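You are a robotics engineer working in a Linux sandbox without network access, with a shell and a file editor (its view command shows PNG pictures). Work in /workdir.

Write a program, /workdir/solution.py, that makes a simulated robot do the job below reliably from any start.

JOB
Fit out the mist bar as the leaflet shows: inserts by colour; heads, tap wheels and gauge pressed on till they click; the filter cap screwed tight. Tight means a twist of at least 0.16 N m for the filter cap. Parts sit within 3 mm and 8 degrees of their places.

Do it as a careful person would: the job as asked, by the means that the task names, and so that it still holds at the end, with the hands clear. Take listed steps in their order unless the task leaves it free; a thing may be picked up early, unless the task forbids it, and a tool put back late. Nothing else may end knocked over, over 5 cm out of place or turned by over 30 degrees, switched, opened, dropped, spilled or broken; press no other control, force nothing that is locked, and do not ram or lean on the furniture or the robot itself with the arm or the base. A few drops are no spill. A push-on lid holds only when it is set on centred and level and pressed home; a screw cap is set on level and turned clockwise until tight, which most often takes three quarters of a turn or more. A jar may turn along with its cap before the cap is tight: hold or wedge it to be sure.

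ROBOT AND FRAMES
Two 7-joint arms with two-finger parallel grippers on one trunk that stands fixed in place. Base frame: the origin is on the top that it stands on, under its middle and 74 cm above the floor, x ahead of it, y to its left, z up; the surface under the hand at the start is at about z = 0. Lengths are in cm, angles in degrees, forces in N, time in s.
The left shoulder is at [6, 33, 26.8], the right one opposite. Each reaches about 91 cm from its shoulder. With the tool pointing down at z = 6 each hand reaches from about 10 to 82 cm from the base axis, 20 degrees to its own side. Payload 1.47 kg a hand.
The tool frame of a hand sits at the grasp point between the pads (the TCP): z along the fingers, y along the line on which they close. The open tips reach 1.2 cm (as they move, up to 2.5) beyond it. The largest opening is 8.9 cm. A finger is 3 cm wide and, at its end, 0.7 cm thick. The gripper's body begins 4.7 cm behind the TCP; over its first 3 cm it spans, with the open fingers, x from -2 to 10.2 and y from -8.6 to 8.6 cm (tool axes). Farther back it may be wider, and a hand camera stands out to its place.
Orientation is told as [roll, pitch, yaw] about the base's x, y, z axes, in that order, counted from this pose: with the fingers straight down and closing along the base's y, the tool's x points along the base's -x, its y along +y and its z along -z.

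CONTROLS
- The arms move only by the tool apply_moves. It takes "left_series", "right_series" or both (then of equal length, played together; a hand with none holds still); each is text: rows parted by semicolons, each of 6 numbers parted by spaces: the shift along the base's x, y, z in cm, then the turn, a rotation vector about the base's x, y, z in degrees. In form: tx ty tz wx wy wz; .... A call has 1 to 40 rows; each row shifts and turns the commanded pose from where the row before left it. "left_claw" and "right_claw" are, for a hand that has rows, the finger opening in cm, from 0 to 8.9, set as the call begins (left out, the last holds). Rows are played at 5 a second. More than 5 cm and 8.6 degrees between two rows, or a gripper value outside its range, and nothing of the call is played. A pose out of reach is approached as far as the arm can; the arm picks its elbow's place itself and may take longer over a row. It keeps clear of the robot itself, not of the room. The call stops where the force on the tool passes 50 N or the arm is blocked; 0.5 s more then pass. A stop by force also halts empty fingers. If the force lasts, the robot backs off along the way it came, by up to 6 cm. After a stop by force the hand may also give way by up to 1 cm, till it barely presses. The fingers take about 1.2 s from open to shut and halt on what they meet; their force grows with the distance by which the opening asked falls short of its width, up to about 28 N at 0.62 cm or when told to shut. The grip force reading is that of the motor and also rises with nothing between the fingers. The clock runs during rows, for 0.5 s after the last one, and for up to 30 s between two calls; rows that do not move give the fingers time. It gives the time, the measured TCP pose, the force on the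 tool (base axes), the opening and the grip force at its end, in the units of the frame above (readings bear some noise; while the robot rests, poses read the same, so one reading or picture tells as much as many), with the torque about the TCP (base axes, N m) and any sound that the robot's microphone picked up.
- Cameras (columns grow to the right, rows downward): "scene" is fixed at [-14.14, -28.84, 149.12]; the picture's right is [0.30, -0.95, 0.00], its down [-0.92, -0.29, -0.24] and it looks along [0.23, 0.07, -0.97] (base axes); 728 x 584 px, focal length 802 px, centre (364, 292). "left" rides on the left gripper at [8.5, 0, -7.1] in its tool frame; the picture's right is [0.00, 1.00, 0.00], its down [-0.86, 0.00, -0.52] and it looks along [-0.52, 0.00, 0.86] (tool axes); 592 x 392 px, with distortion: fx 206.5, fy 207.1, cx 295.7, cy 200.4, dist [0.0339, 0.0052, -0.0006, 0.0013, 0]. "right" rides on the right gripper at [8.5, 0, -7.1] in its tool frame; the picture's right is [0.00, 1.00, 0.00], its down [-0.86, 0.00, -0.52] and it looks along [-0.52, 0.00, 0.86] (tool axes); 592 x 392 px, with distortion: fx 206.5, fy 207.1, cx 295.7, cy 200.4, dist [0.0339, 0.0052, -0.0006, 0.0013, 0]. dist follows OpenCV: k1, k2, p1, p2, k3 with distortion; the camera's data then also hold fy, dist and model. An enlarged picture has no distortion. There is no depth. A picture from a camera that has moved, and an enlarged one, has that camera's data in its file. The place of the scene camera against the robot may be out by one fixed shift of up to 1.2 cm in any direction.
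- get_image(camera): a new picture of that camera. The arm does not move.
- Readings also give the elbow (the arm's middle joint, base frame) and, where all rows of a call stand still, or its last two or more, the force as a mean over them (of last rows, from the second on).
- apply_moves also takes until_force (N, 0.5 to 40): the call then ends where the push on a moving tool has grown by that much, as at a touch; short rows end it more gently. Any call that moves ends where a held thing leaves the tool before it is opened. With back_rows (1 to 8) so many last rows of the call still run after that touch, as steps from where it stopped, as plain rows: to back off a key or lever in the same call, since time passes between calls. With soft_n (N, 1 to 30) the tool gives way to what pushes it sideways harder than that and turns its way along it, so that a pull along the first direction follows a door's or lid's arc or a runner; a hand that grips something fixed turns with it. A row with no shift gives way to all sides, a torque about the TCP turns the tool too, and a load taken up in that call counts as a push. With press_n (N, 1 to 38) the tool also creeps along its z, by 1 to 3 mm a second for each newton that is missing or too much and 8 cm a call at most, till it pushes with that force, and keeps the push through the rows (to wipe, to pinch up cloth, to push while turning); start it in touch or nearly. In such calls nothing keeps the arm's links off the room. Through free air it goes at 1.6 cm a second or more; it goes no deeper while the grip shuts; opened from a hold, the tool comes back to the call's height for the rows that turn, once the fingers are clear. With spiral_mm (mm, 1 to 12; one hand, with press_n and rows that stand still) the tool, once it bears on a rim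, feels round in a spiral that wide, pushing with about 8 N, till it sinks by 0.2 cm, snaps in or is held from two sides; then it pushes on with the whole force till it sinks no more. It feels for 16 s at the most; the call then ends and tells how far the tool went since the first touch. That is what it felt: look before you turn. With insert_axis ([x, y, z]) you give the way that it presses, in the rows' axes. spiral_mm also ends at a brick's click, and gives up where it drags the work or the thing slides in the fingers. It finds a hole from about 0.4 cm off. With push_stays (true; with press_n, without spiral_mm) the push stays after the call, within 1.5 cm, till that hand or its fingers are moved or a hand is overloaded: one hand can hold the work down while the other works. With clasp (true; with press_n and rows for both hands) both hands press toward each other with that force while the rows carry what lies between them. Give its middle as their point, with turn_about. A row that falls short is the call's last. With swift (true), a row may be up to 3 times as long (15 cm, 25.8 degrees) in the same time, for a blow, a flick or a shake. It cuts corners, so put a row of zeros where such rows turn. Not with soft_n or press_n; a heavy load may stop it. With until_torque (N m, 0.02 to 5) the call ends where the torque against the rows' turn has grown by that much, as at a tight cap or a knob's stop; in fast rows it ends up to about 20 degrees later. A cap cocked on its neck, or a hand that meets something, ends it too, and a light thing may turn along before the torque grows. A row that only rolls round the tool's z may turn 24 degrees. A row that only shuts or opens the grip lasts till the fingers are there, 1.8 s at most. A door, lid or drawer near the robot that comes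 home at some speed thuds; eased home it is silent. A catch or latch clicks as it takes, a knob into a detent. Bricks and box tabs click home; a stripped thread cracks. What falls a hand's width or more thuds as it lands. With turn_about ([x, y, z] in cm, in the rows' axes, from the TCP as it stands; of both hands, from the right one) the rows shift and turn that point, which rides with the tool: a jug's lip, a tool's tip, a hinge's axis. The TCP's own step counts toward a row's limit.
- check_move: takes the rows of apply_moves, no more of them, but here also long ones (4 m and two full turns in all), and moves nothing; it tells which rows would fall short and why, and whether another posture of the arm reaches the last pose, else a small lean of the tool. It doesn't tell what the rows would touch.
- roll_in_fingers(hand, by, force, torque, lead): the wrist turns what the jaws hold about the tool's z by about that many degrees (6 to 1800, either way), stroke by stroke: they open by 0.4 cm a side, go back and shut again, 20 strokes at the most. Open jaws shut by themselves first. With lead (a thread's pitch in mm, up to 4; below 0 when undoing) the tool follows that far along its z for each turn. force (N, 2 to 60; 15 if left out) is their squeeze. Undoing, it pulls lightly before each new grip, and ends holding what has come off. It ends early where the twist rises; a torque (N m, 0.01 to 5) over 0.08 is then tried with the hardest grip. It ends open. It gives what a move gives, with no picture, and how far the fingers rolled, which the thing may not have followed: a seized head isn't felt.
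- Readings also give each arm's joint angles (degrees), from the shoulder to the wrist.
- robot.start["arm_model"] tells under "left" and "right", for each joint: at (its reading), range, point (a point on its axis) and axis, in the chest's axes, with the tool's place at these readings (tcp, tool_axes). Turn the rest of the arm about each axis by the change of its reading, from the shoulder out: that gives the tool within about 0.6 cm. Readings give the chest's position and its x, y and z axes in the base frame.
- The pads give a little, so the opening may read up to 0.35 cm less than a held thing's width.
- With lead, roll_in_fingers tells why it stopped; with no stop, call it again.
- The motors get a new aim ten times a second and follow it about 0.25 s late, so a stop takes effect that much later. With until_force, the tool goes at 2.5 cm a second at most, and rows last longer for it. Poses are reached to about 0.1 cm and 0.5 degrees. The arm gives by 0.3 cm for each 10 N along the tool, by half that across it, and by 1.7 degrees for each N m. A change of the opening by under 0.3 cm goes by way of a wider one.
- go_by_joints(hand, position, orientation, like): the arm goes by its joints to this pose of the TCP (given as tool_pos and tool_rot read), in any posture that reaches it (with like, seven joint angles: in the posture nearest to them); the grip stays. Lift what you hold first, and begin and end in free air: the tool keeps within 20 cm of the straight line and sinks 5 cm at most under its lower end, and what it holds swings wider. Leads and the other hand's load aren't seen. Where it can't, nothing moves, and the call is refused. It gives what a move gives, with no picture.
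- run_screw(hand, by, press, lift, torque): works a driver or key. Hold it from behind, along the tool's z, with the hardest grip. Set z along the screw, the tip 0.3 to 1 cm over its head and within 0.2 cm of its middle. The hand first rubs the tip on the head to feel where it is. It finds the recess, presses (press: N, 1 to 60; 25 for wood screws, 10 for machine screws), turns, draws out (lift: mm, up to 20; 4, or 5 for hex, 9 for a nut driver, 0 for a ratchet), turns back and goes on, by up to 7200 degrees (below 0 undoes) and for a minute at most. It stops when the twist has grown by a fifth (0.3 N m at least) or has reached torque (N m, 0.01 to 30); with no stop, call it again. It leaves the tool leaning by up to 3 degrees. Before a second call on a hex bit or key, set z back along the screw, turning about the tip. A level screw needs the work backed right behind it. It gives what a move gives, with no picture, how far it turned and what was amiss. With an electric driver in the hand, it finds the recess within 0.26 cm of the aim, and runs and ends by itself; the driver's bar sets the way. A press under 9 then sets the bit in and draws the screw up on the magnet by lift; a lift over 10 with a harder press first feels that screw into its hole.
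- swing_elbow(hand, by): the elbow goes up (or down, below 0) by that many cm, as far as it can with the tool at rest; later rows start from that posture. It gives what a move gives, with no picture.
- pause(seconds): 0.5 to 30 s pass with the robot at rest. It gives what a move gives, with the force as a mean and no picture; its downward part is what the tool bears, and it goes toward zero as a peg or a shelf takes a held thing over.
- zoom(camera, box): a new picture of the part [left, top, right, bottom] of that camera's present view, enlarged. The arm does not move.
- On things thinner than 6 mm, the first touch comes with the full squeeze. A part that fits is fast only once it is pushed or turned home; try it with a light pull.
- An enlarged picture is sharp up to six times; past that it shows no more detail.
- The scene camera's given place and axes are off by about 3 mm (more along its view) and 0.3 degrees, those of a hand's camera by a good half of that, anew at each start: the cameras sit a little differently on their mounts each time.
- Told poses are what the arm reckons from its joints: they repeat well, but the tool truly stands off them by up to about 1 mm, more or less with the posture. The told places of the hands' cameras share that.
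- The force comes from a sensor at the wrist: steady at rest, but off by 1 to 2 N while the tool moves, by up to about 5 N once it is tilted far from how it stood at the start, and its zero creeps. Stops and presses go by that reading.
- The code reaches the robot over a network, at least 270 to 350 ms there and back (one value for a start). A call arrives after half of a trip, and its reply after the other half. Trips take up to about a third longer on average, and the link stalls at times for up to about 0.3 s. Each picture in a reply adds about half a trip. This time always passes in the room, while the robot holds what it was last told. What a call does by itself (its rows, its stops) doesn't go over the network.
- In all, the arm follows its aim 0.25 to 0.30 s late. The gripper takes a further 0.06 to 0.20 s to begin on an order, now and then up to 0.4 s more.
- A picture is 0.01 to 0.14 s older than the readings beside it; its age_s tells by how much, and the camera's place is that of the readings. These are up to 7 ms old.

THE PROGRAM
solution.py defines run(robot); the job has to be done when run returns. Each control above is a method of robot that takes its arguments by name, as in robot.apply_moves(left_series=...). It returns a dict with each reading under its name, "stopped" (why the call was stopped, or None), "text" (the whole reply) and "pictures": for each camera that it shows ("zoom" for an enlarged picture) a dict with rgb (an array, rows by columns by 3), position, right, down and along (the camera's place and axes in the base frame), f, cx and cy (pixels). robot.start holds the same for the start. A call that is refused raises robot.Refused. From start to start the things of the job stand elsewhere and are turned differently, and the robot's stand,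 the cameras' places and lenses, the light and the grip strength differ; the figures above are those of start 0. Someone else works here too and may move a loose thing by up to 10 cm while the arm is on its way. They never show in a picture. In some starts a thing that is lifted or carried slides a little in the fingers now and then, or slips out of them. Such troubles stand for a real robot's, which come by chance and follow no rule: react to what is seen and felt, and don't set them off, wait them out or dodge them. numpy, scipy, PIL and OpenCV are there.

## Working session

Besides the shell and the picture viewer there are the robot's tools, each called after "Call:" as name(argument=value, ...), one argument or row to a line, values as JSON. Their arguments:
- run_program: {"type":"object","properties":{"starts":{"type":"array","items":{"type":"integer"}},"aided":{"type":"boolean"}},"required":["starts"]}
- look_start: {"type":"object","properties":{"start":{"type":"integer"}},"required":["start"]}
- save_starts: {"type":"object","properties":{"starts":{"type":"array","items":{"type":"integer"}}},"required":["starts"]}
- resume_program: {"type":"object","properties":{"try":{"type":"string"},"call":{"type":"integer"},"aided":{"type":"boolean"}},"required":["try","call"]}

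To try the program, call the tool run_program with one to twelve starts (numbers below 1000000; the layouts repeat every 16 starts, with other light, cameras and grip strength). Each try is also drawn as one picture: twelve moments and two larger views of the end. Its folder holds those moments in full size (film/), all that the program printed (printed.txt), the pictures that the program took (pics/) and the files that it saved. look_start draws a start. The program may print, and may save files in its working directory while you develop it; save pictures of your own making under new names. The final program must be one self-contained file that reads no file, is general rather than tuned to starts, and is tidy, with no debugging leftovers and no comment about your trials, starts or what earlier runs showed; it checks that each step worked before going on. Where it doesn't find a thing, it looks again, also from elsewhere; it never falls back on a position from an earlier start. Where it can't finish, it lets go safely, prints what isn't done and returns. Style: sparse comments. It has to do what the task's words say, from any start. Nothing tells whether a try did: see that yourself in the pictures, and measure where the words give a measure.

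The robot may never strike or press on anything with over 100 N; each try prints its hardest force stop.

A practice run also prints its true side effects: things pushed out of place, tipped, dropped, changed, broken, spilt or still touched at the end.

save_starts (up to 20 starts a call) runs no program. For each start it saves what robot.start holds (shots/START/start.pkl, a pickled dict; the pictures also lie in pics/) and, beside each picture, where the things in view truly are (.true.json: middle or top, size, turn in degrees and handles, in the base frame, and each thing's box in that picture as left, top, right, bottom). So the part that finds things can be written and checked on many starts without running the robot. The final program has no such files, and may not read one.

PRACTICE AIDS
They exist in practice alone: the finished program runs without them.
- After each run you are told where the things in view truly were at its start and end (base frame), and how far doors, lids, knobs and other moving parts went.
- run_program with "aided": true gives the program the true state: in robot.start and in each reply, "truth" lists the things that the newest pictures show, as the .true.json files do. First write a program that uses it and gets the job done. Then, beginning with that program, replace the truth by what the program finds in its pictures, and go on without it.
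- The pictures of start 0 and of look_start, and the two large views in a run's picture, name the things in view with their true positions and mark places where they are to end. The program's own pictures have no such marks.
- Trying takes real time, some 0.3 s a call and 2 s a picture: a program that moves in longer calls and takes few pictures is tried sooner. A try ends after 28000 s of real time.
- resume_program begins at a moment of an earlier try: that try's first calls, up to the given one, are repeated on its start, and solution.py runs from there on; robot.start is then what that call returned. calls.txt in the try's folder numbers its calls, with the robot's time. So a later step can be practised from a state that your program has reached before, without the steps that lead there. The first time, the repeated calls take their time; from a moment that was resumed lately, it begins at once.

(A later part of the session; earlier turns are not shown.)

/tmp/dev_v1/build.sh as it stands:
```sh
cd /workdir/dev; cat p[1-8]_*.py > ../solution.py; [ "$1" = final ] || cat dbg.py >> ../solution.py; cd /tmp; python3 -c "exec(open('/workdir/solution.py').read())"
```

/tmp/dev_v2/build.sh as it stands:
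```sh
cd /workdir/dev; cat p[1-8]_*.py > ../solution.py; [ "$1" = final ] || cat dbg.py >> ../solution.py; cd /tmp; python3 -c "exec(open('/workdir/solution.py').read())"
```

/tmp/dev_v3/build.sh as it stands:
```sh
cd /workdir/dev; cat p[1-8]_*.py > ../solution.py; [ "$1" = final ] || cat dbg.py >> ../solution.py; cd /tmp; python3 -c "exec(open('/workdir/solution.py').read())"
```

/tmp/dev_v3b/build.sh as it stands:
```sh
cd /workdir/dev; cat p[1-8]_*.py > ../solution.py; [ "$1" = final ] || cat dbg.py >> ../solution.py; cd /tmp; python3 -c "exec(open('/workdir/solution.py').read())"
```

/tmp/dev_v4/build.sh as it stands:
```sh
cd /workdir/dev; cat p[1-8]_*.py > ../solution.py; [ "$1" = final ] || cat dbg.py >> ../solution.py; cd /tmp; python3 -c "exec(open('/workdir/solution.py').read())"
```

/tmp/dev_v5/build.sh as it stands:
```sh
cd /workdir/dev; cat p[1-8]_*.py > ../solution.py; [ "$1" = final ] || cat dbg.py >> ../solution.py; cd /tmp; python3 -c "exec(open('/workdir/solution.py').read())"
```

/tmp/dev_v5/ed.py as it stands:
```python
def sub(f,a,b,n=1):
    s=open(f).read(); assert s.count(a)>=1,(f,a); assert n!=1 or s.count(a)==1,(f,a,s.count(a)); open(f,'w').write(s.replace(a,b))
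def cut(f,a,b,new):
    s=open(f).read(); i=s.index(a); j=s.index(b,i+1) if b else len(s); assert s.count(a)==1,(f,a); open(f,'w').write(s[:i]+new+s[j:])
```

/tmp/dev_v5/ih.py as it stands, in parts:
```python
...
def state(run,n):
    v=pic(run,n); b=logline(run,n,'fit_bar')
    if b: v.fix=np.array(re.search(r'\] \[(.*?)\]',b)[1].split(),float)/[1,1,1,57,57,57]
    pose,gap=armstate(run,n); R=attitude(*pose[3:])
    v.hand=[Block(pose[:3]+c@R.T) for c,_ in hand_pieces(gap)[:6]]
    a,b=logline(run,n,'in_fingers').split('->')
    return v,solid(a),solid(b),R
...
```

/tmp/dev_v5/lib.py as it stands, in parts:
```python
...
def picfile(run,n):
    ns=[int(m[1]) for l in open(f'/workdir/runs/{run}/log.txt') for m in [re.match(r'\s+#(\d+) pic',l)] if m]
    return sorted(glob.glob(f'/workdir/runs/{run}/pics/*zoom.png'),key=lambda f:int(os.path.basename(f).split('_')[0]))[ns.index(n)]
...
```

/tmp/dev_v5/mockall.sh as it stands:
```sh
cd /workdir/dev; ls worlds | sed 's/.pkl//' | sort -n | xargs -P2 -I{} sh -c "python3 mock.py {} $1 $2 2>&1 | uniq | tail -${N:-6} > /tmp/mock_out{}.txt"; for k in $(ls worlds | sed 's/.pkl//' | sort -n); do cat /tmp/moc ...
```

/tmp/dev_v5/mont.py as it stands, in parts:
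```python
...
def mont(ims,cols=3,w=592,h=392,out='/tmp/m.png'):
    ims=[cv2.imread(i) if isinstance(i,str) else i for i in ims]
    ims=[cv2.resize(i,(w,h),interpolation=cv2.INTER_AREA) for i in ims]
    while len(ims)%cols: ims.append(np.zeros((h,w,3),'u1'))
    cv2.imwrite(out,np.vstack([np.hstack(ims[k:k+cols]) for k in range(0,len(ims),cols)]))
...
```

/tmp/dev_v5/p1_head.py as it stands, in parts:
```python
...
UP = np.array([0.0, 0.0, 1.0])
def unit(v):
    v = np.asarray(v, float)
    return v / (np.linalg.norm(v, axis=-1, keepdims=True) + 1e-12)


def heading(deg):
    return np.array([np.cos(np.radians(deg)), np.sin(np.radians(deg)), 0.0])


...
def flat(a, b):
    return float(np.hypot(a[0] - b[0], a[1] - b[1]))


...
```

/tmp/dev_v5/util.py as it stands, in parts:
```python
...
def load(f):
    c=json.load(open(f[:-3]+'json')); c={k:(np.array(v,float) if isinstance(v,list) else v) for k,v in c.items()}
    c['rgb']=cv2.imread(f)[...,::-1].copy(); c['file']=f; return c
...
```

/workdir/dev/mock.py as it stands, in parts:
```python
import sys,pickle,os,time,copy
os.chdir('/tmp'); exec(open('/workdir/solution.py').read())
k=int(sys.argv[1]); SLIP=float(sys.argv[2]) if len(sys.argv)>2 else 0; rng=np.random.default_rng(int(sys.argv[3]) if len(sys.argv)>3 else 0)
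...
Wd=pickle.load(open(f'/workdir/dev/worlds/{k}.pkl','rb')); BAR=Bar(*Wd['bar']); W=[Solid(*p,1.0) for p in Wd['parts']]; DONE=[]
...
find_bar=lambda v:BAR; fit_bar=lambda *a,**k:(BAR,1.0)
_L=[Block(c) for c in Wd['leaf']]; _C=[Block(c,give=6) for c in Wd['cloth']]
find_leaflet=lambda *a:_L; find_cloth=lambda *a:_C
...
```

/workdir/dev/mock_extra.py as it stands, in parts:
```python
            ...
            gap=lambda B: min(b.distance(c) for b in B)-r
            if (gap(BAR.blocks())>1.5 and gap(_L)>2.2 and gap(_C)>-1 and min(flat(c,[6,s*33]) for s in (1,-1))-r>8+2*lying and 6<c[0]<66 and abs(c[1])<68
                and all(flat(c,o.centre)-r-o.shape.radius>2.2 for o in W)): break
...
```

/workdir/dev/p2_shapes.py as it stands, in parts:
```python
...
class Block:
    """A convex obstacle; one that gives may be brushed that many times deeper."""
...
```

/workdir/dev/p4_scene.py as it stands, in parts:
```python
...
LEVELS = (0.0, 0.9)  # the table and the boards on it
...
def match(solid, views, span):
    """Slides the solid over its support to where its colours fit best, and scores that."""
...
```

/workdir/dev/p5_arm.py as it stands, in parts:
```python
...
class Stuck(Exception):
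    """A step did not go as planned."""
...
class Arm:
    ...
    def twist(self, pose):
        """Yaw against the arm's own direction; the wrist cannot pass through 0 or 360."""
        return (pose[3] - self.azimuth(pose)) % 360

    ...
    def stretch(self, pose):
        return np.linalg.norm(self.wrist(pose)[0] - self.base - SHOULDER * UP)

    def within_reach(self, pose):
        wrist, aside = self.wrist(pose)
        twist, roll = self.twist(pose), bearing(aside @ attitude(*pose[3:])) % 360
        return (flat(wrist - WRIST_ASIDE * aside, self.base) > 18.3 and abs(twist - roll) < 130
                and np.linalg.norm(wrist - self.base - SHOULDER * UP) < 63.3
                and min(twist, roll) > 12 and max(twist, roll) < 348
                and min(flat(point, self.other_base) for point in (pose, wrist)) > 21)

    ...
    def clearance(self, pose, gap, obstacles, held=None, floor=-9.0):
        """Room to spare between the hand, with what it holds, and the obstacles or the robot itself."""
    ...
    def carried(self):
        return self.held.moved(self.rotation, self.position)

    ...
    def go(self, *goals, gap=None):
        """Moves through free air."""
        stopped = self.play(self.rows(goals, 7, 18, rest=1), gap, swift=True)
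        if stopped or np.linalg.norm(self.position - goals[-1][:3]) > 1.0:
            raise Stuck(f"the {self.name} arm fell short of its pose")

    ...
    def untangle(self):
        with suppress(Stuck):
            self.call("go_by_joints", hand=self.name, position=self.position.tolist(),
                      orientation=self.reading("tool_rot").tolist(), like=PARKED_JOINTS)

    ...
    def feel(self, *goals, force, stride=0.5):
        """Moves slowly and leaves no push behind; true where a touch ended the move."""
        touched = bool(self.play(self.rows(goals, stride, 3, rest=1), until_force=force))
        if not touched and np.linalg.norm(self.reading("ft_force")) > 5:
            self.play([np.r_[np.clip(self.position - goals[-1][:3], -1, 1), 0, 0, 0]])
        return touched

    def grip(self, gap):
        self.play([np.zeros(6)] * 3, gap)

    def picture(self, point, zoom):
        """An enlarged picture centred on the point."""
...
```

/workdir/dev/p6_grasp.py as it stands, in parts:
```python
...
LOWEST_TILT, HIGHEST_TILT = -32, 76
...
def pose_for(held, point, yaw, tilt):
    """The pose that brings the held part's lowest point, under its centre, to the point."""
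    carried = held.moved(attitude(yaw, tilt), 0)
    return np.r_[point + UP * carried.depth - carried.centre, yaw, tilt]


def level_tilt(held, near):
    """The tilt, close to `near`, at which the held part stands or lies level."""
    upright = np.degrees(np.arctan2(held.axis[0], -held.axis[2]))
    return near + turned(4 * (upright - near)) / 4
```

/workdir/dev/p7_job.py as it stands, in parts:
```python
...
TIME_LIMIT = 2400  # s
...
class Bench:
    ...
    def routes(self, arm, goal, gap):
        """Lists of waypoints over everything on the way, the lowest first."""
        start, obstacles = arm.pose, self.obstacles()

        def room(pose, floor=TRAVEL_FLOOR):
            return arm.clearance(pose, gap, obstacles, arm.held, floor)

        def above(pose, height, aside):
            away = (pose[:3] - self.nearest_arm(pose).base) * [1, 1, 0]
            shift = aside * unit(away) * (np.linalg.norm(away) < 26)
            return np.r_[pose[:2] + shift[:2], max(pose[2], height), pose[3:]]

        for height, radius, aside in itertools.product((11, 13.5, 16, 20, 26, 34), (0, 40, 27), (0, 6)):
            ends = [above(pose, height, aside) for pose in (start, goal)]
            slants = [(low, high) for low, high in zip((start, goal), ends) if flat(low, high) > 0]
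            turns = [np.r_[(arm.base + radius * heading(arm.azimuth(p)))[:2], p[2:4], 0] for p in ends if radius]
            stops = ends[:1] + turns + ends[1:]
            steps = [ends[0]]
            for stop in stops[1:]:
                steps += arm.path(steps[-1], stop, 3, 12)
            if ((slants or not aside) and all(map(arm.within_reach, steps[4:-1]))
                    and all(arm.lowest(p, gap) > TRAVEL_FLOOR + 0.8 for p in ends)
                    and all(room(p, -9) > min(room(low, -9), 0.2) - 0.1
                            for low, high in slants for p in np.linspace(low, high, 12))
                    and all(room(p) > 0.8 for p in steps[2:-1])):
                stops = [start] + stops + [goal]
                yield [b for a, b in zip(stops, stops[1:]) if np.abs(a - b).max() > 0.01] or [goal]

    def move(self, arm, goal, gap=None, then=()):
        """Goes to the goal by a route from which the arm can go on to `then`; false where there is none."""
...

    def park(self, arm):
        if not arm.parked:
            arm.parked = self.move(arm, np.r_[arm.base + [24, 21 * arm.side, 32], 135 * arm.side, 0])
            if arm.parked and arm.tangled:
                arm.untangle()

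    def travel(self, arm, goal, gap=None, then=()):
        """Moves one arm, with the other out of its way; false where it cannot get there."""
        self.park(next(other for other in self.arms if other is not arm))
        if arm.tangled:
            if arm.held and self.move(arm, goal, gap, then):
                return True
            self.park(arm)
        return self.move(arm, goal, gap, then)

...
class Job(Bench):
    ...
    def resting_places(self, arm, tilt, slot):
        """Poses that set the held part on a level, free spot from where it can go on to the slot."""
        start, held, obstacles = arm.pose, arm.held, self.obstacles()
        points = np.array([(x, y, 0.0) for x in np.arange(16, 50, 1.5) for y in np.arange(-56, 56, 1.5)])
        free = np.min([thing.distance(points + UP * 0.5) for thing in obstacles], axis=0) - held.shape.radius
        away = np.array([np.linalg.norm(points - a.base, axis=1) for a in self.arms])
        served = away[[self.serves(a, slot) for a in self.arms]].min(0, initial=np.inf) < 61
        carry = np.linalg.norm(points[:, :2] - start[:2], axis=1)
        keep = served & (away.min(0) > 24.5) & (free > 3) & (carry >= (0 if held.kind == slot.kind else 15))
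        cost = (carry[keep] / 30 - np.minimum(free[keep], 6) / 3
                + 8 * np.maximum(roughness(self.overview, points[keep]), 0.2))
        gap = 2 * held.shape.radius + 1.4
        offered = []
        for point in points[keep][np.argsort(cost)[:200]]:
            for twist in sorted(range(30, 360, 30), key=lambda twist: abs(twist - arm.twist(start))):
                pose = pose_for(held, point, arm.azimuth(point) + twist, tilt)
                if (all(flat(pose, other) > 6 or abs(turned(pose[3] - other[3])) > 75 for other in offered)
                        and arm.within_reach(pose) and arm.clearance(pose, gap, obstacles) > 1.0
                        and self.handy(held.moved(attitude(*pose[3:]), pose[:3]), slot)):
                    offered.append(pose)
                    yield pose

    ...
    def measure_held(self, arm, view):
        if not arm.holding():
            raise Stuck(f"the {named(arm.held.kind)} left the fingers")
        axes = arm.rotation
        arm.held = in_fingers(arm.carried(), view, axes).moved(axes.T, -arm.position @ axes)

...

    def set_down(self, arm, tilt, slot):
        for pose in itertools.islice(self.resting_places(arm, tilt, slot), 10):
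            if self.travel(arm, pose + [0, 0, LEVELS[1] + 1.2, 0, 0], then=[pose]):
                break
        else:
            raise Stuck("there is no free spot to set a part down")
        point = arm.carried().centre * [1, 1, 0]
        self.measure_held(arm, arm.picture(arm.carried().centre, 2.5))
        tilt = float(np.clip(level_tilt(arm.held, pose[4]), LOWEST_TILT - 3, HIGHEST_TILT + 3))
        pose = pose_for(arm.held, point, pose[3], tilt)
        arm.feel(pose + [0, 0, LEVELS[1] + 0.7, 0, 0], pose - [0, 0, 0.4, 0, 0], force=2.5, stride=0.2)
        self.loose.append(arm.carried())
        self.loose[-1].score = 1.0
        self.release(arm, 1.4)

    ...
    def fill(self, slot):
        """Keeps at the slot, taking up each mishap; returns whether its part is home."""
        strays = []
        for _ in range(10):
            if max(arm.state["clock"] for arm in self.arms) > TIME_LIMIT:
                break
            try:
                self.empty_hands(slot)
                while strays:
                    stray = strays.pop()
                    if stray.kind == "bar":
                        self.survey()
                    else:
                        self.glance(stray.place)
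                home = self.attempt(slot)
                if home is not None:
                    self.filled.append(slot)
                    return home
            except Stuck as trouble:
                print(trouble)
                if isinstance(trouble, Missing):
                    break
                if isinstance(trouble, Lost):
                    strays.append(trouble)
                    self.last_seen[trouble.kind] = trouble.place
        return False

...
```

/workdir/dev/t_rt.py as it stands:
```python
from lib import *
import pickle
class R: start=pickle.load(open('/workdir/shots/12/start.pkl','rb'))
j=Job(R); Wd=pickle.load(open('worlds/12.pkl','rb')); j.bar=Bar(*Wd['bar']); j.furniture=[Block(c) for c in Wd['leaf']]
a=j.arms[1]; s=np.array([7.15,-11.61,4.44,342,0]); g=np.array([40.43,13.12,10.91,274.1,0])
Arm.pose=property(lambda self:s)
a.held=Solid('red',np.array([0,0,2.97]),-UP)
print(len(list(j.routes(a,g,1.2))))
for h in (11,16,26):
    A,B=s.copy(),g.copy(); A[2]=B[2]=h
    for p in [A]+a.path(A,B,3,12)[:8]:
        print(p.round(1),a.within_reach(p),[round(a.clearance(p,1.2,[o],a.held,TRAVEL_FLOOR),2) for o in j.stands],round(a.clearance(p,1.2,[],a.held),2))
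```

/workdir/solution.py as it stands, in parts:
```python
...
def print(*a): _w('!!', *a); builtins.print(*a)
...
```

```bash
cd /workdir/dev; python3 - <<'E'
from ed import *
sub('p7_job.py','''        for height, radius, aside in itertools.product((11, 13.5''','''        def in_front(pose, radius):
            azimuth = np.clip(arm.azimuth(pose), -45, 45)
            return np.r_[(arm.base + radius * heading(azimuth))[:2], pose[2], azimuth + arm.twist(pose), 0]

        for height, radius, aside in itertools.product((11, 13.5''')
sub('p7_job.py','''            turns = [np.r_[(arm.base + radius * heading(arm.azimuth(p)))[:2], p[2:4], 0] for p in ends if radius]
            stops = ends[:1] + turns + ends[1:]
''','''            stops = ends[:1] + [in_front(end, radius) for end in ends if radius] + ends[1:]
''')
cut('p7_job.py','''    def park(self, arm):''','''    def travel(''','''    def park(self, arm):
        if arm.parked:
            return
        for _ in range(3):
            if self.move(arm, np.r_[arm.base + [24, 21 * arm.side, 32], 135 * arm.side, 0]):
                break
            arm.back_off()
        else:
            raise Stuck(f"the {arm.name} arm cannot get out of the way")
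        arm.parked = True
        if arm.tangled:
            arm.untangle()

''')
sub('p5_arm.py','''    def grip(self, gap):''','''    def back_off(self):
        """Rises, then draws toward the middle of its reach."""
        raised = self.pose + [0, 0, 6, 0, 0]
        radial = np.clip(35 - flat(raised, self.base), -6, 6) * heading(self.azimuth(raised))
        self.feel(raised, raised + np.r_[radial, 0, 0], force=5, stride=1)

    def grip(self, gap):''')
sub('p7_job.py','''                        and arm.within_reach(pose) and arm.clearance(pose, gap, obstacles) > 1.0
''','''                        and arm.within_reach(pose) and arm.stretch(pose) < 58 and arm.clearance(pose, gap, obstacles) > 1
''')
cut('p7_job.py','''    def set_down(self''','''        arm.feel(pose + [0, 0, LEVELS[1] + 0.7''','''    def carry_aside(self, arm, tilt, slot):
        """Brings the held part over a resting place; returns the pose that sets it down level there."""
        for pose in itertools.islice(self.resting_places(arm, tilt, slot), 10):
            if self.travel(arm, pose + [0, 0, LEVELS[1] + 1.2, 0, 0], then=[pose]):
                point = arm.carried().centre * [1, 1, 0]
                self.measure_held(arm, arm.picture(arm.carried().centre, 2.5))
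                tilt = np.clip(level_tilt(arm.held, tilt), LOWEST_TILT - 3, HIGHEST_TILT + 3)
                return pose_for(arm.held, point, pose[3], tilt)
        raise Stuck("there is no free spot to set a part down")

    def set_down(self, arm, tilt, slot):
        pose = self.carry_aside(arm, tilt, slot)
        if abs(pose[4] - tilt) > 8:
            pose = self.carry_aside(arm, pose[4], slot)
''')
E
sh build.sh; python3 t_rt.py | head -1; sed -n '/def routes/,/def look/p' p7_job.py
```

```text
5
    def routes(self, arm, goal, gap):
        """Lists of waypoints over everything on the way, the lowest first."""
        start, obstacles = arm.pose, self.obstacles()

        def room(pose, floor=TRAVEL_FLOOR):
            return arm.clearance(pose, gap, obstacles, arm.held, floor)

        def above(pose, height, aside):
            away = (pose[:3] - self.nearest_arm(pose).base) * [1, 1, 0]
            shift = aside * unit(away) * (np.linalg.norm(away) < 26)
            return np.r_[pose[:2] + shift[:2], max(pose[2], height), pose[3:]]

        def in_front(pose, radius):
            azimuth = np.clip(arm.azimuth(pose), -45, 45)
            return np.r_[(arm.base + radius * heading(azimuth))[:2], pose[2], azimuth + arm.twist(pose), 0]

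        for height, radius, aside in itertools.product((11, 13.5, 16, 20, 26, 34), (0, 40, 27), (0, 6)):
            ends = [above(pose, height, aside) for pose in (start, goal)]
            slants = [(low, high) for low, high in zip((start, goal), ends) if flat(low, high) > 0]
            stops = ends[:1] + [in_front(end, radius) for end in ends if radius] + ends[1:]
            steps = [ends[0]]
            for stop in stops[1:]:
                steps += arm.path(steps[-1], stop, 3, 12)
            if ((slants or not aside) and all(map(arm.within_reach, steps[4:-1]))
                    and all(arm.lowest(p, gap) > TRAVEL_FLOOR + 0.8 for p in ends)
                    and all(room(p, -9) > min(room(low, -9), 0.2) - 0.1
                            for low, high in slants for p in np.linspace(low, high, 12))
                    and all(room(p) > 0.8 for p in steps[2:-1])):
                stops = [start] + stops + [goal]
                yield [b for a, b in zip(stops, stops[1:]) if np.abs(a - b).max() > 0.01] or [goal]

    def move(self, arm, goal, gap=None, then=()):
        """Goes to the goal by a route from which the arm can go on to `then`; false where there is none."""
        for stops in itertools.islice(self.routes(arm, goal, max(arm.gap, gap or 0)), 4):
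            if arm.reaches(*stops, *then):
                arm.parked = False
                arm.go(*stops, gap=gap)
                return True
        return False

    def park(self, arm):
        if arm.parked:
            return
        for _ in range(3):
            if self.move(arm, np.r_[arm.base + [24, 21 * arm.side, 32], 135 * arm.side, 0]):
                break
            arm.back_off()
        else:
            raise Stuck(f"the {arm.name} arm cannot get out of the way")
        arm.parked = True
        if arm.tangled:
            arm.untangle()

    def travel(self, arm, goal, gap=None, then=()):
        """Moves one arm, with the other out of its way; false where it cannot get there."""
        self.park(next(other for other in self.arms if other is not arm))
        if arm.tangled:
            if arm.held and self.move(arm, goal, gap, then):
                return True
            self.park(arm)
        return self.move(arm, goal, gap, then)

    def look(self, arm, point, yaw, tilt=0, distance=22, zoom=2.2):
```

```bash
cd /workdir/dev; python3 - <<'E'
from ed import *
sub('p7_job.py','''        for _ in range(10):
            if max(arm.state["clock"] for arm in self.arms) > TIME_LIMIT:
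                break
            try:
''','''        for step in range(10):
            if max(arm.state["clock"] for arm in self.arms) > TIME_LIMIT:
                break
            try:
                if step in (4, 7):  # the arm's posture may be the obstacle
                    for arm in self.arms:
                        self.park(arm)
''')
sub('p5_arm.py','''arm fell short of its pose")''','''arm stopped on its way")''')
E
sh build.sh; sed -n 249,252p ../runs/022_start76/calls.txt | cut -c1-160; cat >> ../solution.py <<'E'

def run(robot):
    first = robot.start
    class P:
        start = first
        def __getattr__(s, k): return getattr(robot, k)
    p = P()
    st = dict(first); st['pictures'] = {n: robot.get_image(camera=n)['pictures'][n] for n in ('left', 'right')}
    if 'arm_model' not in st: st['arm_model'] = {'left': {'point': [0, [6, 33, 0]]}, 'right': {'point': [0, [6, -33, 0]]}}
    p.start = st
    j = Job(p); a = j.arms[1]
    print(a.pose, a.stretch(a.pose))
    j.park(a); print(a.pose, a.parked)
E
```

```text
249 436.0 s apply_moves
250 438.4 s apply_moves
251 439.4 s check_move
252 439.8 s check_move
```

Call:
resume_program(
  try="022_start76",
  call=250,
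)

```text
start 76: the program ran to its end; ended at 454 s after 9 calls; force stops 0; side effects: none; picture: runs/023_start76/film.png
truly, at the start (base frame, cm): mist bar middle [39.3, 9.5, 2.8], turned -86.0 degrees; red flow insert middle [7.1, -11.7, 1.5], turned -8.0 degrees; blue flow insert middle [33.2, -13.3, 2.4], turned 22.0 degrees; yellow flow insert middle [22.3, -10.5, 1.5], turned -126.0 degrees; blue flow insert middle [27.4, -25.5, 2.4], turned -117.0 degrees; red flow insert middle [33.1, -21.5, 2.4], turned -90.0 degrees; filter screen middle [65.6, 28.7, 2.1], turned 64.0 degrees; mist head middle [60.0, -22.8, 2.7], turned 178.0 degrees; tap wheel middle [28.0, 22.4, 0.9], turned -108.0 degrees; mist head middle [48.0, -19.2, 3.6], turned 124.0 degrees; mist head middle [13.5, -23.2, 2.7], turned 159.0 degrees; tap wheel middle [26.8, 54.4, 0.9], turned 24.0 degrees; mist head middle [24.0, 3.7, 2.7], turned -135.0 degrees; tap wheel middle [31.9, 37.7, 1.8], turned 96.0 degrees; mist head middle [15.4, -13.6, 2.7], turned -64.0 degrees; tap wheel middle [26.8, 40.3, 1.8], turned 17.0 degrees
truly, at the end (base frame, cm): mist bar middle [39.3, 9.5, 2.8], turned -86.0 degrees; red flow insert middle [40.0, 35.5, 2.4], turned -31.0 degrees; blue flow insert middle [41.6, 0.0, 4.5], turned 35.0 degrees; yellow flow insert middle [41.2, 4.4, 4.5], turned -131.0 degrees; blue flow insert middle [40.9, 8.8, 4.5], turned -89.0 degrees; red flow insert middle [41.8, -4.4, 4.5], turned -79.0 degrees; filter screen middle [65.6, 28.7, 2.1], turned 64.0 degrees; mist head middle [60.0, -22.8, 2.7], turned 178.0 degrees; tap wheel middle [37.4, -4.7, 3.9], turned -91.0 degrees; mist head middle [48.0, -19.2, 3.6], turned 124.0 degrees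; tap wheel middle [36.5, 8.5, 3.9], turned 80.0 degrees; mist head middle [13.5, -23.2, 2.7], turned 159.0 degrees; tap wheel middle [36.2, 12.9, 3.9], turned 8.0 degrees; mist head middle [24.0, 3.7, 2.7], turned -135.0 degrees; tap wheel middle [37.1, -0.3, 3.9], turned 46.0 degrees; mist head middle [15.4, -13.6, 2.7], turned -64.0 degrees
[ 40.06  34.86   5.34 273.5    9.8 ] 64.5556789423249
[ 2.99100000e+01 -5.40100000e+01  3.19700000e+01  2.24898953e+02
 -2.00002742e-01] True
```

```bash
cd /workdir/dev; sh build.sh; cd ..; cl() { sed "s/'head pan[^]]*\]'\(, \)\?//" | cut -c1-${1:-210}; }; for k in 64 67 72 66; do echo == $k; grep -B7 -A9 '!! the \(head\|wheel\|cap\)' runs/022_start$k/log.txt | grep -v ' pic$\|hollow\| check \|^  #.*\] *$' | cl 170; done
```

```text
== 64
  #311 563.5 R [39.68 -14.48 6.88 262.70 0.30] F[0.0, -0.4, 0.0] g3.67 j[21, 1, 8, 146, 0] {'right_claw': 3.65} 
fit  R <head y0.0> -> True
locate <head [21.51 -39.46 1.27] l89.7 h-2 s0.57> 1 -> <head [21.49 -39.48 1.40] l90.0 h-1 s0.57>
!! the head is not where it should be
glance  [21.51 -39.46 1.27] -> None
locate <head [19.49 -39.41 1.28] l90.4 h178 s0.96> 1 -> <head [19.53 -39.41 1.40] l90.0 h178 s0.97>
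--
  #376 682.6 R [40.24 -10.04 6.76 262.80 -0.10] F[-0.1, -0.2, -0.2] g3.67 j[-9, 8, 42, 140, -9] {'right_claw': 3.69} 
fit  R <head y4.4> -> True
locate <head [2.61 2.02 2.20] l90.0 h-179 s0.50> 1 -> <head [2.50 2.04 2.30] l90.0 h178 s0.29>
!! the head is not where it should be
glance  [2.61 2.02 2.20] -> None
locate <head [56.35 -50.00 1.33] l89.7 h-50 s0.91> 1 -> <head [56.36 -50.01 1.40] l90.0 h-50 s0.94>
--
locate <cap [53.00 21.22 1.66] l1.0 h113 s0.84> 1 -> <cap [52.99 21.21 1.60] l0.0 h98 s0.69>
examine  L <cap [52.77 21.14 2.14] l0.8 h-14 s0.90> 105.77 False -> [<cap [52.99 21.21 1.60] l0.0 h98 s0.69> []]
  #479 887.1 L [52.98 21.15 7.11 105.70 -0.10] F[-0.4, 0.7, -0.5] g6.49 j[16, 16, -1, 125, 0] {'left_claw': 6.520005694265562} 
locate <cap [52.99 21.21 1.60] l0.0 h98 s0.69> 2 -> <cap [52.73 21.18 2.04] l14.3 h-1 s0.93>
!! the cap does not rest as it seemed to
locate <cap [53.00 21.11 1.95] l0.0 h-32 s1.00> 1 -> <cap [52.97 21.11 1.60] l0.0 h-9 s1.00>
locate <cap [52.97 21.11 1.60] l0.0 h-9 s1.00> 3 -> <cap [52.79 21.13 2.05] l13.9 h1 s0.88>
== 67
locate <wheel [56.83 26.35 1.00] l0.2 h87 s0.93> 1 -> <wheel [56.83 26.33 0.86] l0.0 h170 s0.91>
examine  L <wheel [56.67 26.34 1.01] l0.1 h143 s0.87> 262.50 False -> [<wheel [56.83 26.33 0.86] l0.0 h170 s0.91> []]
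  #73 122.4 L [56.84 26.28 5.64 262.30 0.20] F[0.3, -0.3, -0.5] g3.95 j[-21, 26, 30, 118, -20] {'left_claw': 4.000000488049951} 
locate <wheel [56.83 26.33 0.86] l0.0 h170 s0.91> 2 -> <wheel [56.85 26.33 0.86] l0.0 h168 s0.52>
!! the wheel is not where it should be
glance  [56.85 26.33 0.86] -> None
locate <wheel [18.24 26.92 0.96] l0.1 h-66 s0.99> 1 -> <wheel [18.21 26.95 0.86] l0.0 h-88 s1.00>
examine  L <wheel [18.21 26.90 0.94] l0.1 h-105 s0.92> 108.41 False -> [<wheel [18.21 26.95 0.86] l0.0 h-88 s1.00> []]
--
in_fingers <head [30.94 -30.52 3.44] l90.0 h-54 s0.00> -> <head [30.94 -30.52 3.44] l90.0 h-54 s0.00>
measure_held <head [2.93 0.00 3.60] l70.0 h0 s0.00> tilt 20.0
  #373 732.1 R [28.64 -27.27 5.83 125.60 20.00] F[-0.5, 0.2, 1.7] g1.41 j[6, -33, 29, 179, -10] {'right_claw': 1.4} 
locate <head [30.96 -30.51 3.45] l90.0 h-54 s1.00> 1 -> <head [30.81 -30.33 2.30] l90.0 h142 s0.24>
!! the head is not where it should be
glance  [30.96 -30.51 3.45] -> None
  #382 751.1 R [30.00 -54.05 32.02 224.90 -0.10] F[-0.4, 0.3, 1.0] g1.41 j[-41, -32, 0, 131, 0] {'hand': 'right', 'position': [29.97, -54.01, 32.05], 'orientation': [0.3,
locate <head [30.26 -32.26 2.11] l89.6 h-38 s0.89> 1 -> <head [30.29 -32.28 2.30] l90.0 h-38 s0.92>
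== 72
locate <head [22.57 -1.10 2.63] l0.2 h-171 s0.86> 1 -> <head [22.56 -1.10 2.70] l0.0 h-175 s0.95>
examine  R <head [22.65 -1.16 2.90] l0.3 h-178 s0.70> 302.40 False -> [<head [22.56 -1.10 2.70] l0.0 h-175 s0.95> []]
  #283 524.8 R [22.55 -1.06 9.41 302.90 -0.00] F[0.0, 0.2, 1.0] g4.40 j[48, -8, 15, 150, 3] {'right_claw': 4.400003059942476} 
locate <head [22.56 -1.10 2.70] l0.0 h-175 s0.95> 2 -> <head [22.50 -1.01 3.60] l0.0 h118 s0.47>
!! the head is not where it should be
glance  [22.50 -1.01 3.60] -> None
locate <head [23.60 -10.69 2.64] l0.1 h-170 s0.87> 1 -> <head [23.59 -10.69 2.70] l0.0 h165 s0.97>
examine  R <head [23.60 -10.67 2.87] l0.6 h-85 s0.70> 291.76 False -> [<head [23.59 -10.69 2.70] l0.0 h165 s0.97> []]
  #292 543.0 R [23.63 -10.66 9.40 291.90 -0.10] F[-0.2, 0.1, 0.7] g4.40 j[46, -23, 7, 164, 4] {'right_claw': 4.400003033823723} 
== 66
locate <wheel [37.06 47.69 1.51] l0.2 h-55 s0.92> 1 -> <wheel [37.10 47.68 1.76] l0.0 h-15 s0.97>
examine  L <wheel [37.15 47.72 1.74] l0.2 h37 s0.85> 160.26 False -> [<wheel [37.10 47.68 1.76] l0.0 h-15 s0.97> []]
  #98 161.1 L [37.16 47.68 6.61 160.50 -0.30] F[-0.2, -0.4, 0.5] g3.96 j[-12, -6, -14, 154, -3] {'left_claw': 4.000001174122205} 
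locate <wheel [37.10 47.68 1.76] l0.0 h-15 s0.97> 2 -> <wheel [37.10 47.68 1.76] l0.0 h-19 s0.45>
!! the wheel is not where it should be
glance  [37.10 47.68 1.76] -> None
locate <wheel [45.29 49.22 1.47] l0.4 h-67 s0.89> 1 -> <wheel [45.34 49.20 1.76] l0.0 h-45 s0.90>
examine  L <wheel [45.41 49.23 1.46] l0.1 h46 s0.88> 157.36 False -> [<wheel [45.34 49.20 1.76] l0.0 h-45 s0.90> []]
```

```bash
cd /workdir; cl() { sed "s/'head pan[^]]*\]'\(, \)\?//" | cut -c1-${1:-210}; }; f=runs/022_start67/log.txt; n=$(grep -n '!! the head' $f | cut -d: -f1); sed -n "$((n-26)),$((n+42))p" $f | cl 200; grep -n 'lying\|held\[[-0-9.]* 0.00 [0-9.]*\]' $f | grep -v 'fin0 ' | cut -c1-200
```

```text
fit  R <head y4.4> -> True
  #355 693.1 R [28.11 -45.06 16.09 269.80 0.50] F[-0.5, 0.5, 0.8] g3.65 j[-23, -42, -6, 164, -4]  
  #356 pic
locate <head [27.88 -39.31 1.59] l90.3 h-89 s0.79> 1 -> <head [27.88 -39.32 1.40] l90.0 h-89 s0.89>
  #358 696.5 R [28.06 -35.56 18.71 270.40 -30.30] F[0.3, -0.3, 2.5] g3.65 j[-12, -53, 32, 164, -5]  
  #359 pic
  #361 700.6 R [27.73 -43.09 18.57 90.45 -30.10] F[-1.1, 1.1, -0.3] g3.65 j[-73, -30, 26, 149, 30]  
  #362 pic
locate <head [27.88 -39.32 1.40] l90.0 h-89 s0.89> 3 -> <head [27.89 -39.33 1.40] l90.0 h-90 s0.82>
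examine  R <head [28.00 -39.39 1.43] l90.0 h-90 s0.86> -90.33 False -> [<head [27.89 -39.33 1.40] l90.0 h-90 s0.82> [  ]]
  #364 710.7 R [27.94 -35.41 6.83 90.47 20.30] F[0.1, 0.0, 1.8] g4.35 j[-17, -37, 36, 177, 1] {'right_claw': 4.400000116800773} 
  #365 pic
locate <head [27.89 -39.33 1.40] l90.0 h-90 s0.82> 4 -> <head [27.89 -39.36 1.40] l90.0 h-90 s0.83>
  #366 719.3 R [27.87 -35.38 3.66 90.53 19.90] F[-0.5, 0.0, 3.2] g4.35 j[-18, -25, 32, 178, -14] {'until_force': 4} ['stopped in row 10 (right hand): the force on the tool changed by as much as was as
  #367 720.4 R [27.85 -35.39 3.75 90.47 19.90] F[0.1, 0.1, 1.4] g4.35 j[-18, -26, 31, 178, -14]  
  #368 722.5 R [27.85 -35.38 3.79 90.57 19.90] F[-0.9, -0.2, 3.5] g2.68 j[-18, -26, 31, 178, -14] {'right_claw': 0.0} 
pick  <head [27.89 -39.33 1.40] l90.0 h-90 s0.82> <head y8.8> [  ] -> <right [27.87 -35.45 3.06 90.34 20.00] gap4.4 fin20 e-1 room0.43 held[3.10 0.00 2.90]>
  #370 727.5 R [28.62 -27.28 5.82 125.60 20.00] F[-0.4, 0.1, 1.1] g2.68 j[6, -33, 29, 179, -10]  
  #371 pic
in_fingers <head [30.94 -30.52 3.44] l90.0 h-54 s0.00> -> <head [30.94 -30.52 3.44] l90.0 h-54 s0.00>
measure_held <head [2.93 0.00 3.60] l70.0 h0 s0.00> tilt 20.0
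  #372 729.8 R [28.64 -27.27 5.83 125.60 20.00] F[-0.5, 0.3, 1.7] g0.00 j[6, -33, 29, 179, -10] {'until_force': 2.5} ['stopped in row 1 (right hand): the held thing left the tool; the commanded pose i
  #373 732.1 R [28.64 -27.27 5.83 125.60 20.00] F[-0.5, 0.2, 1.7] g1.41 j[6, -33, 29, 179, -10] {'right_claw': 1.4} 
  #375 736.3 R [26.53 -27.03 18.28 139.60 0.20] F[-0.1, 0.8, 0.6] g1.41 j[17, -55, -1, 166, -1]  
  #376 pic
locate <head [30.96 -30.51 3.45] l90.0 h-54 s1.00> 1 -> <head [30.81 -30.33 2.30] l90.0 h142 s0.24>
!! the head is not where it should be
  #378 744.0 R [31.21 -37.75 23.91 270.10 6.80] F[-0.4, 0.7, 0.5] g1.41 j[44, -65, -43, 149, -32]  
  #379 pic
glance  [30.96 -30.51 3.45] -> None
  #381 748.6 R [29.97 -54.01 32.05 224.70 0.10] F[-0.5, 0.5, 1.1] g1.41 j[30, -54, -44, 128, -35]  
  #382 751.1 R [30.00 -54.05 32.02 224.90 -0.10] F[-0.4, 0.3, 1.0] g1.41 j[-41, -32, 0, 131, 0] {'hand': 'right', 'position': [29.97, -54.01, 32.05], 'orientation': [0.3, 0.1, -135.3], 'like': [-41, -
  #384 753.5 R [24.99 -30.15 16.85 155.80 0.10] F[-0.1, 0.9, 0.7] g1.41 j[-32, -74, 36, 168, 34]  
  #385 pic
locate <head [30.26 -32.26 2.11] l89.6 h-38 s0.89> 1 -> <head [30.29 -32.28 2.30] l90.0 h-38 s0.92>
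  #387 757.7 R [30.00 -54.03 32.07 225.30 0.00] F[-0.2, 0.3, 1.0] g1.41 j[-40, -31, -1, 130, 0]  
  #389 760.2 R [28.21 -29.10 19.41 307.15 -30.10] F[-0.2, 0.0, 2.1] g1.41 j[8, -67, 31, 171, -1]  
  #390 pic
  #392 764.3 R [33.14 -34.74 19.56 141.90 -29.80] F[0.2, 1.0, 0.0] g1.41 j[-70, -22, 51, 135, 24]  
  #393 pic
locate <head [30.29 -32.28 2.30] l90.0 h-38 s0.92> 3 -> <head [30.29 -32.27 2.30] l90.0 h-38 s0.96>
examine  R <head [30.27 -32.27 2.12] l90.0 h-38 s0.89> 156.17 False -> [<head [30.29 -32.27 2.30] l90.0 h-38 s0.96> [  ]]
  #395 768.9 R [30.40 -32.27 7.71 149.30 -15.20] F[0.1, 0.4, 0.2] g4.81 j[-59, -31, 59, 159, 37] {'right_claw': 4.789981898894709} 
  #396 pic
locate <head [30.29 -32.27 2.30] l90.0 h-38 s0.96> 4 -> <head [30.28 -32.27 2.30] l90.0 h-38 s0.96>
  #397 774.2 R [30.37 -32.38 4.39 149.20 -14.60] F[0.1, 0.4, 0.3] g4.81 j[-64, -24, 66, 161, 38] {'until_force': 4} 
  #398 776.3 R [30.48 -32.35 4.41 149.20 -14.60] F[0.2, 0.4, 1.0] g2.79 j[-64, -23, 66, 161, 38] {'right_claw': 0.0} 
pick  <head [30.29 -32.27 2.30] l90.0 h-38 s0.96> <head y8.8> [  ] -> <right [30.42 -32.35 4.43 149.20 -15.00] gap4.8 fin75 e0 room0.98 held[0.40 0.00 2.10]>
  #400 782.1 R [29.68 -28.85 4.95 125.42 74.70] F[-0.9, -1.2, 4.2] g2.79 j[-42, -45, 121, 162, -24]  
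  #401 pic
in_fingers <head [30.90 -30.57 4.71] l0.3 h-31 s0.00> -> <head [30.90 -30.66 4.79] l0.3 h-18 s0.95>
measure_held <head [0.42 0.06 2.15] l105.1 h-0 s0.95> tilt -15.1
  #402 785.2 R [29.73 -28.79 4.07 126.02 74.70] F[-1.6, -1.1, 4.9] g2.79 j[-44, -47, 123, 162, -24] {'until_force': 2.5} ['stopped in row 8 (right hand): the force on the tool changed by as much as wa
  #403 787.5 R [29.73 -28.79 4.08 126.00 74.80] F[-1.1, -1.0, 7.0] g4.20 j[-44, -47, 123, 162, -24] {'right_claw': 4.1899999999999995} 
  #405 794.2 R [29.95 -53.94 31.94 224.90 0.40] F[0.0, 0.2, 0.7] g4.20 j[-24, -33, -13, 131, -7]  
  #407 796.5 R [27.53 -35.15 18.67 230.70 -0.10] F[-0.3, 0.3, 0.7] g4.20 j[-12, -54, 6, 165, 5]  
  #408 pic
locate <head [30.92 -30.61 3.32] l0.3 h-132 s0.82> 1 -> <head [30.95 -30.58 3.60] l0.0 h-129 s1.00>
examine  R <head [30.97 -30.59 3.91] l0.3 h-17 s1.00> 230.49 False -> [<head [30.95 -30.58 3.60] l0.0 h-129 s1.00> []]
  #410 801.5 R [30.99 -30.48 10.32 230.60 0.00] F[-0.6, 0.3, 0.8] g4.41 j[-7, -35, 15, 169, 12] {'right_claw': 4.4000076934982415} 
  #411 pic
locate <head [30.95 -30.58 3.60] l0.0 h-129 s1.00> 2 -> <head [30.98 -30.59 3.60] l0.0 h58 s0.99>
  #412 806.9 R [30.92 -30.61 4.99 230.60 0.00] F[-0.3, 0.6, 0.5] g4.41 j[-7, -22, 16, 172, 12] {'until_force': 4} 
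  #413 809.1 R [30.94 -30.61 5.01 230.20 0.10] F[-0.1, 0.2, 0.8] g2.75 j[-7, -22, 16, 172, 12] {'right_claw': 0.0} 
pick  <head [30.95 -30.58 3.60] l0.0 h-129 s1.00> <head y8.8> [] -> <right [30.98 -30.59 5.00 230.50 0.00] gap4.4 fin0 e0 room4.46 held[0.00 0.00 1.40]>
  #415 814.3 R [41.61 8.64 12.06 270.20 0.00] F[-0.4, 0.6, 0.7] g2.75 j[18, 26, 36, 107, -18]  
  #416 pic
fit_bar [<bar [41.54 -0.33] 0.24> 0.97] [0.11 0.04 -0.14 0.04 0.17 0.07]
in_fingers <head [41.61 8.68 10.65] l0.0 h0 s0.00> -> <head [41.61 8.60 10.59] l0.0 h76 s0.85>
86:pick  <wheel [18.21 26.95 0.86] l0.0 h-88 s1.00> <wheel y-4.4> [] -> <left [18.16 27.06 3.14 108.47 -25.00] gap4.0 fin-25 e0 room1.40 held[1.10 0.00 2.00]>
240:pick  <yellow [13.04 -18.89 1.50] l0.0 h98 s1.00> <yellow y0.0> [] -> <right [13.03 -18.70 3.73 273.51 -15.00] gap2.8 fin-15 e0 room3.05 held[0.40 0.00 2.20]>
281:pick  <blue [17.74 -33.19 1.50] l0.0 h-94 s0.96> <blue y4.4> [] -> <right [17.93 -33.09 3.83 209.04 -25.00] gap2.8 fin-25 e0 room0.80 held[0.80 0.00 2.20]>
321:pick  <red [26.66 -29.87 1.50] l0.0 h-127 s0.98> <red y8.8> [] -> <right [26.85 -29.61 4.63 233.86 -15.00] gap2.8 fin-15 e0 room2.47 held[0.40 0.00 2.20]>
453:pick  <head [27.89 -39.33 1.40] l90.0 h-90 s0.82> <head y8.8> [  ] -> <right [27.87 -35.45 3.06 90.34 20.00] gap4.4 fin20 e-1 room0.43 held[3.10 0.00 2.90]>
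484:pick  <head [30.29 -32.27 2.30] l90.0 h-38 s0.96> <head y8.8> [  ] -> <right [30.42 -32.35 4.43 149.20 -15.00] gap4.8 fin75 e0 room0.98 held[0.40 0.00 2.10]>
```

```bash
cd /workdir/dev; python3 - <<'E'
s=open('mock.py').read()
s=s.replace("_C=[Block(c,give=6) for c in Wd['cloth']]","_C=[Block(r-UP,r+2*UP,0.5*(r+r.mean(0))+9*UP,give=4) for c in Wd['cloth'] for q in [c[:len(c)//3]+UP] for r in [q-1.1*unit(q-q.mean(0))]]")
open('mock.py','w').write(s)
E
sed -i 's/gap(_C)>-1 /gap(_C)>-.2 /' mock_extra.py; export OMP_NUM_THREADS=1 OPENBLAS_NUM_THREADS=1; time sh mockall.sh
```

```text
Still running in the background as job /tmp/bash_jobs.1000/c7de0aad5aaa (pid 10911).
```

```bash
cat /tmp/bash_jobs.1000/c7de0aad5aaa/stdout; mkdir -p /tmp/mk2; cd /tmp/mk2; cp /workdir/solution.py .; sed "s#/workdir/solution.py#/tmp/mk2/solution.py#" /workdir/dev/mock.py > mock.py; export OMP_NUM_THREADS=1 OPENBLAS_NUM_THREADS=1; nohup sh -c 'seq 51 100 | xargs -P2 -I{} sh -c "RAND={} python3 /tmp/mk2/mock.py \$(({} % 16)) 2>&1 | uniq | tail -12 > /tmp/mk2/r{}.txt"' >/dev/null 2>&1 &
```

```text
layout 0: fitted 18 calls 459 pics 95 clock 670 cpu 78
layout 1: fitted 18 calls 421 pics 85 clock 611 cpu 95
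layout 2: fitted 18 calls 415 pics 83 clock 606 cpu 81
layout 3: fitted 18 calls 431 pics 87 clock 631 cpu 82
layout 4: fitted 18 calls 433 pics 89 clock 642 cpu 71
layout 5: fitted 18 calls 393 pics 77 clock 579 cpu 71
layout 6: fitted 18 calls 425 pics 85 clock 620 cpu 79
layout 7: fitted 18 calls 450 pics 92 clock 651 cpu 69
layout 8: fitted 18 calls 425 pics 86 clock 618 cpu 67
NEAR right [ 20.7  17.7  11.  298.9  -0. ] -0.53
layout 9: fitted 18 calls 428 pics 86 clock 622 cpu 66
layout 10: fitted 18 calls 411 pics 83 clock 607 cpu 87
layout 11: fitted 18 calls 427 pics 87 clock 620 cpu 82
NEAR left [ 15.6 -13.8  13.5  41.5  -0. ] -0.94
layout 12: fitted 18 calls 402 pics 80 clock 594 cpu 68
layout 13: fitted 18 calls 440 pics 90 clock 640 cpu 78
layout 14: fitted 18 calls 482 pics 98 clock 692 cpu 88
no cap is to be found
Not done: the cap 28.0 cm along the bar from the first socket
layout 15: fitted 17 calls 849 pics 187 clock 1028 cpu 79
```

```bash
cd /workdir/dev; python3 - <<'E'
import pickle
w=pickle.load(open('worlds/15.pkl','rb')); print([(p[0],p[1].round(0).tolist()) for p in w['parts'] if p[0] in ('cap','gauge','screen')], w['bar'])
E
grep '^survey' ../runs/022_start79/log.txt | grep -o '<cap[^>]*>'; grep -n 'cap\|!!' /tmp/mock15.txt | cut -c1-200 | head -8
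```

```text
[('gauge', [38.0, 34.0, 2.0]), ('screen', [25.0, -7.0, 3.0])] (array([ 40.30984116, -16.03359652,   0.        ]), np.float64(6.08296694229341), ['red', 'blue', 'yellow', 'blue', 'red'])
625:!! no cap is to be found
808:!! no cap is to be found
810:!! Not done: the cap 28.0 cm along the bar from the first socket
811:!! layout 15: fitted 17 calls 849 pics 187 clock 1028 cpu 79
```

```bash
cd /workdir; for r in 022_start79 019_start47; do grep -n '<cap\|^search\|^glance' runs/$r/log.txt | cut -c1-160 | head -7; done; grep -c '^search' runs/0{19,21,22}_*/log.txt | grep -v ':0'; cd dev; python3 - <<'E'
from lib import *
run='022_start79'
ns=[int(m[1]) for l in open(f'/workdir/runs/{run}/log.txt') for m in [re.match(r'\s+#(\d+) pic',l)] if m]
mont([picfile(run,n) for n in ns[:4]],2,592,392)
E
```

```text
534:locate <cap [41.64 21.73 2.29] l0.7 h-76 s0.94> 1 -> <cap [41.65 21.69 2.50] l0.0 h-80 s0.94>
537:examine  L <cap [41.61 21.65 2.35] l0.2 h49 s0.77> 117.31 False -> [<cap [41.65 21.69 2.50] l0.0 h-80 s0.94> []]
540:locate <cap [41.65 21.69 2.50] l0.0 h-80 s0.94> 2 -> <cap [41.65 21.70 2.50] l0.0 h-86 s0.97>
543:pick  <cap [41.65 21.69 2.50] l0.0 h-80 s0.94> <cap y19.2> [] -> <left [41.65 21.70 4.80 117.40 0.00] gap6.5 fin0 e0 room2.92 held[0.00 0.00 2.30]>
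547:in_fingers <cap [35.76 2.71 10.82] l0.2 h-84 s0.00> -> <cap [35.68 2.67 10.79] l0.2 h-83 s1.00>
548:measure_held <cap [-0.01 0.09 2.31] l180.0 h-135 s1.00> tilt -0.0
558:press  L <cap y19.2> 4 -> -0.01
535:locate <cap [41.64 21.80 2.31] l0.9 h-61 s0.79> 1 -> <cap [41.66 21.77 2.50] l0.0 h-60 s0.93>
538:examine  L <cap [41.69 21.67 2.32] l0.1 h48 s0.78> 120.00 False -> [<cap [41.66 21.77 2.50] l0.0 h-60 s0.93> []]
541:locate <cap [41.66 21.77 2.50] l0.0 h-60 s0.93> 2 -> <cap [41.66 21.76 2.50] l0.0 h-60 s0.96>
544:pick  <cap [41.66 21.77 2.50] l0.0 h-60 s0.93> <cap y19.2> [] -> <left [41.66 21.76 4.80 120.00 0.00] gap6.5 fin0 e0 room3.12 held[0.00 0.00 2.30]>
548:in_fingers <cap [35.94 2.76 10.76] l0.2 h6 s0.00> -> <cap [35.90 2.70 10.74] l0.2 h7 s0.98>
549:measure_held <cap [0.12 0.05 2.37] l180.0 h165 s0.98> tilt -0.0
559:press  L <cap y19.2> 4 -> -0.03
runs/019_start44/log.txt:1
runs/022_start76/log.txt:1
```

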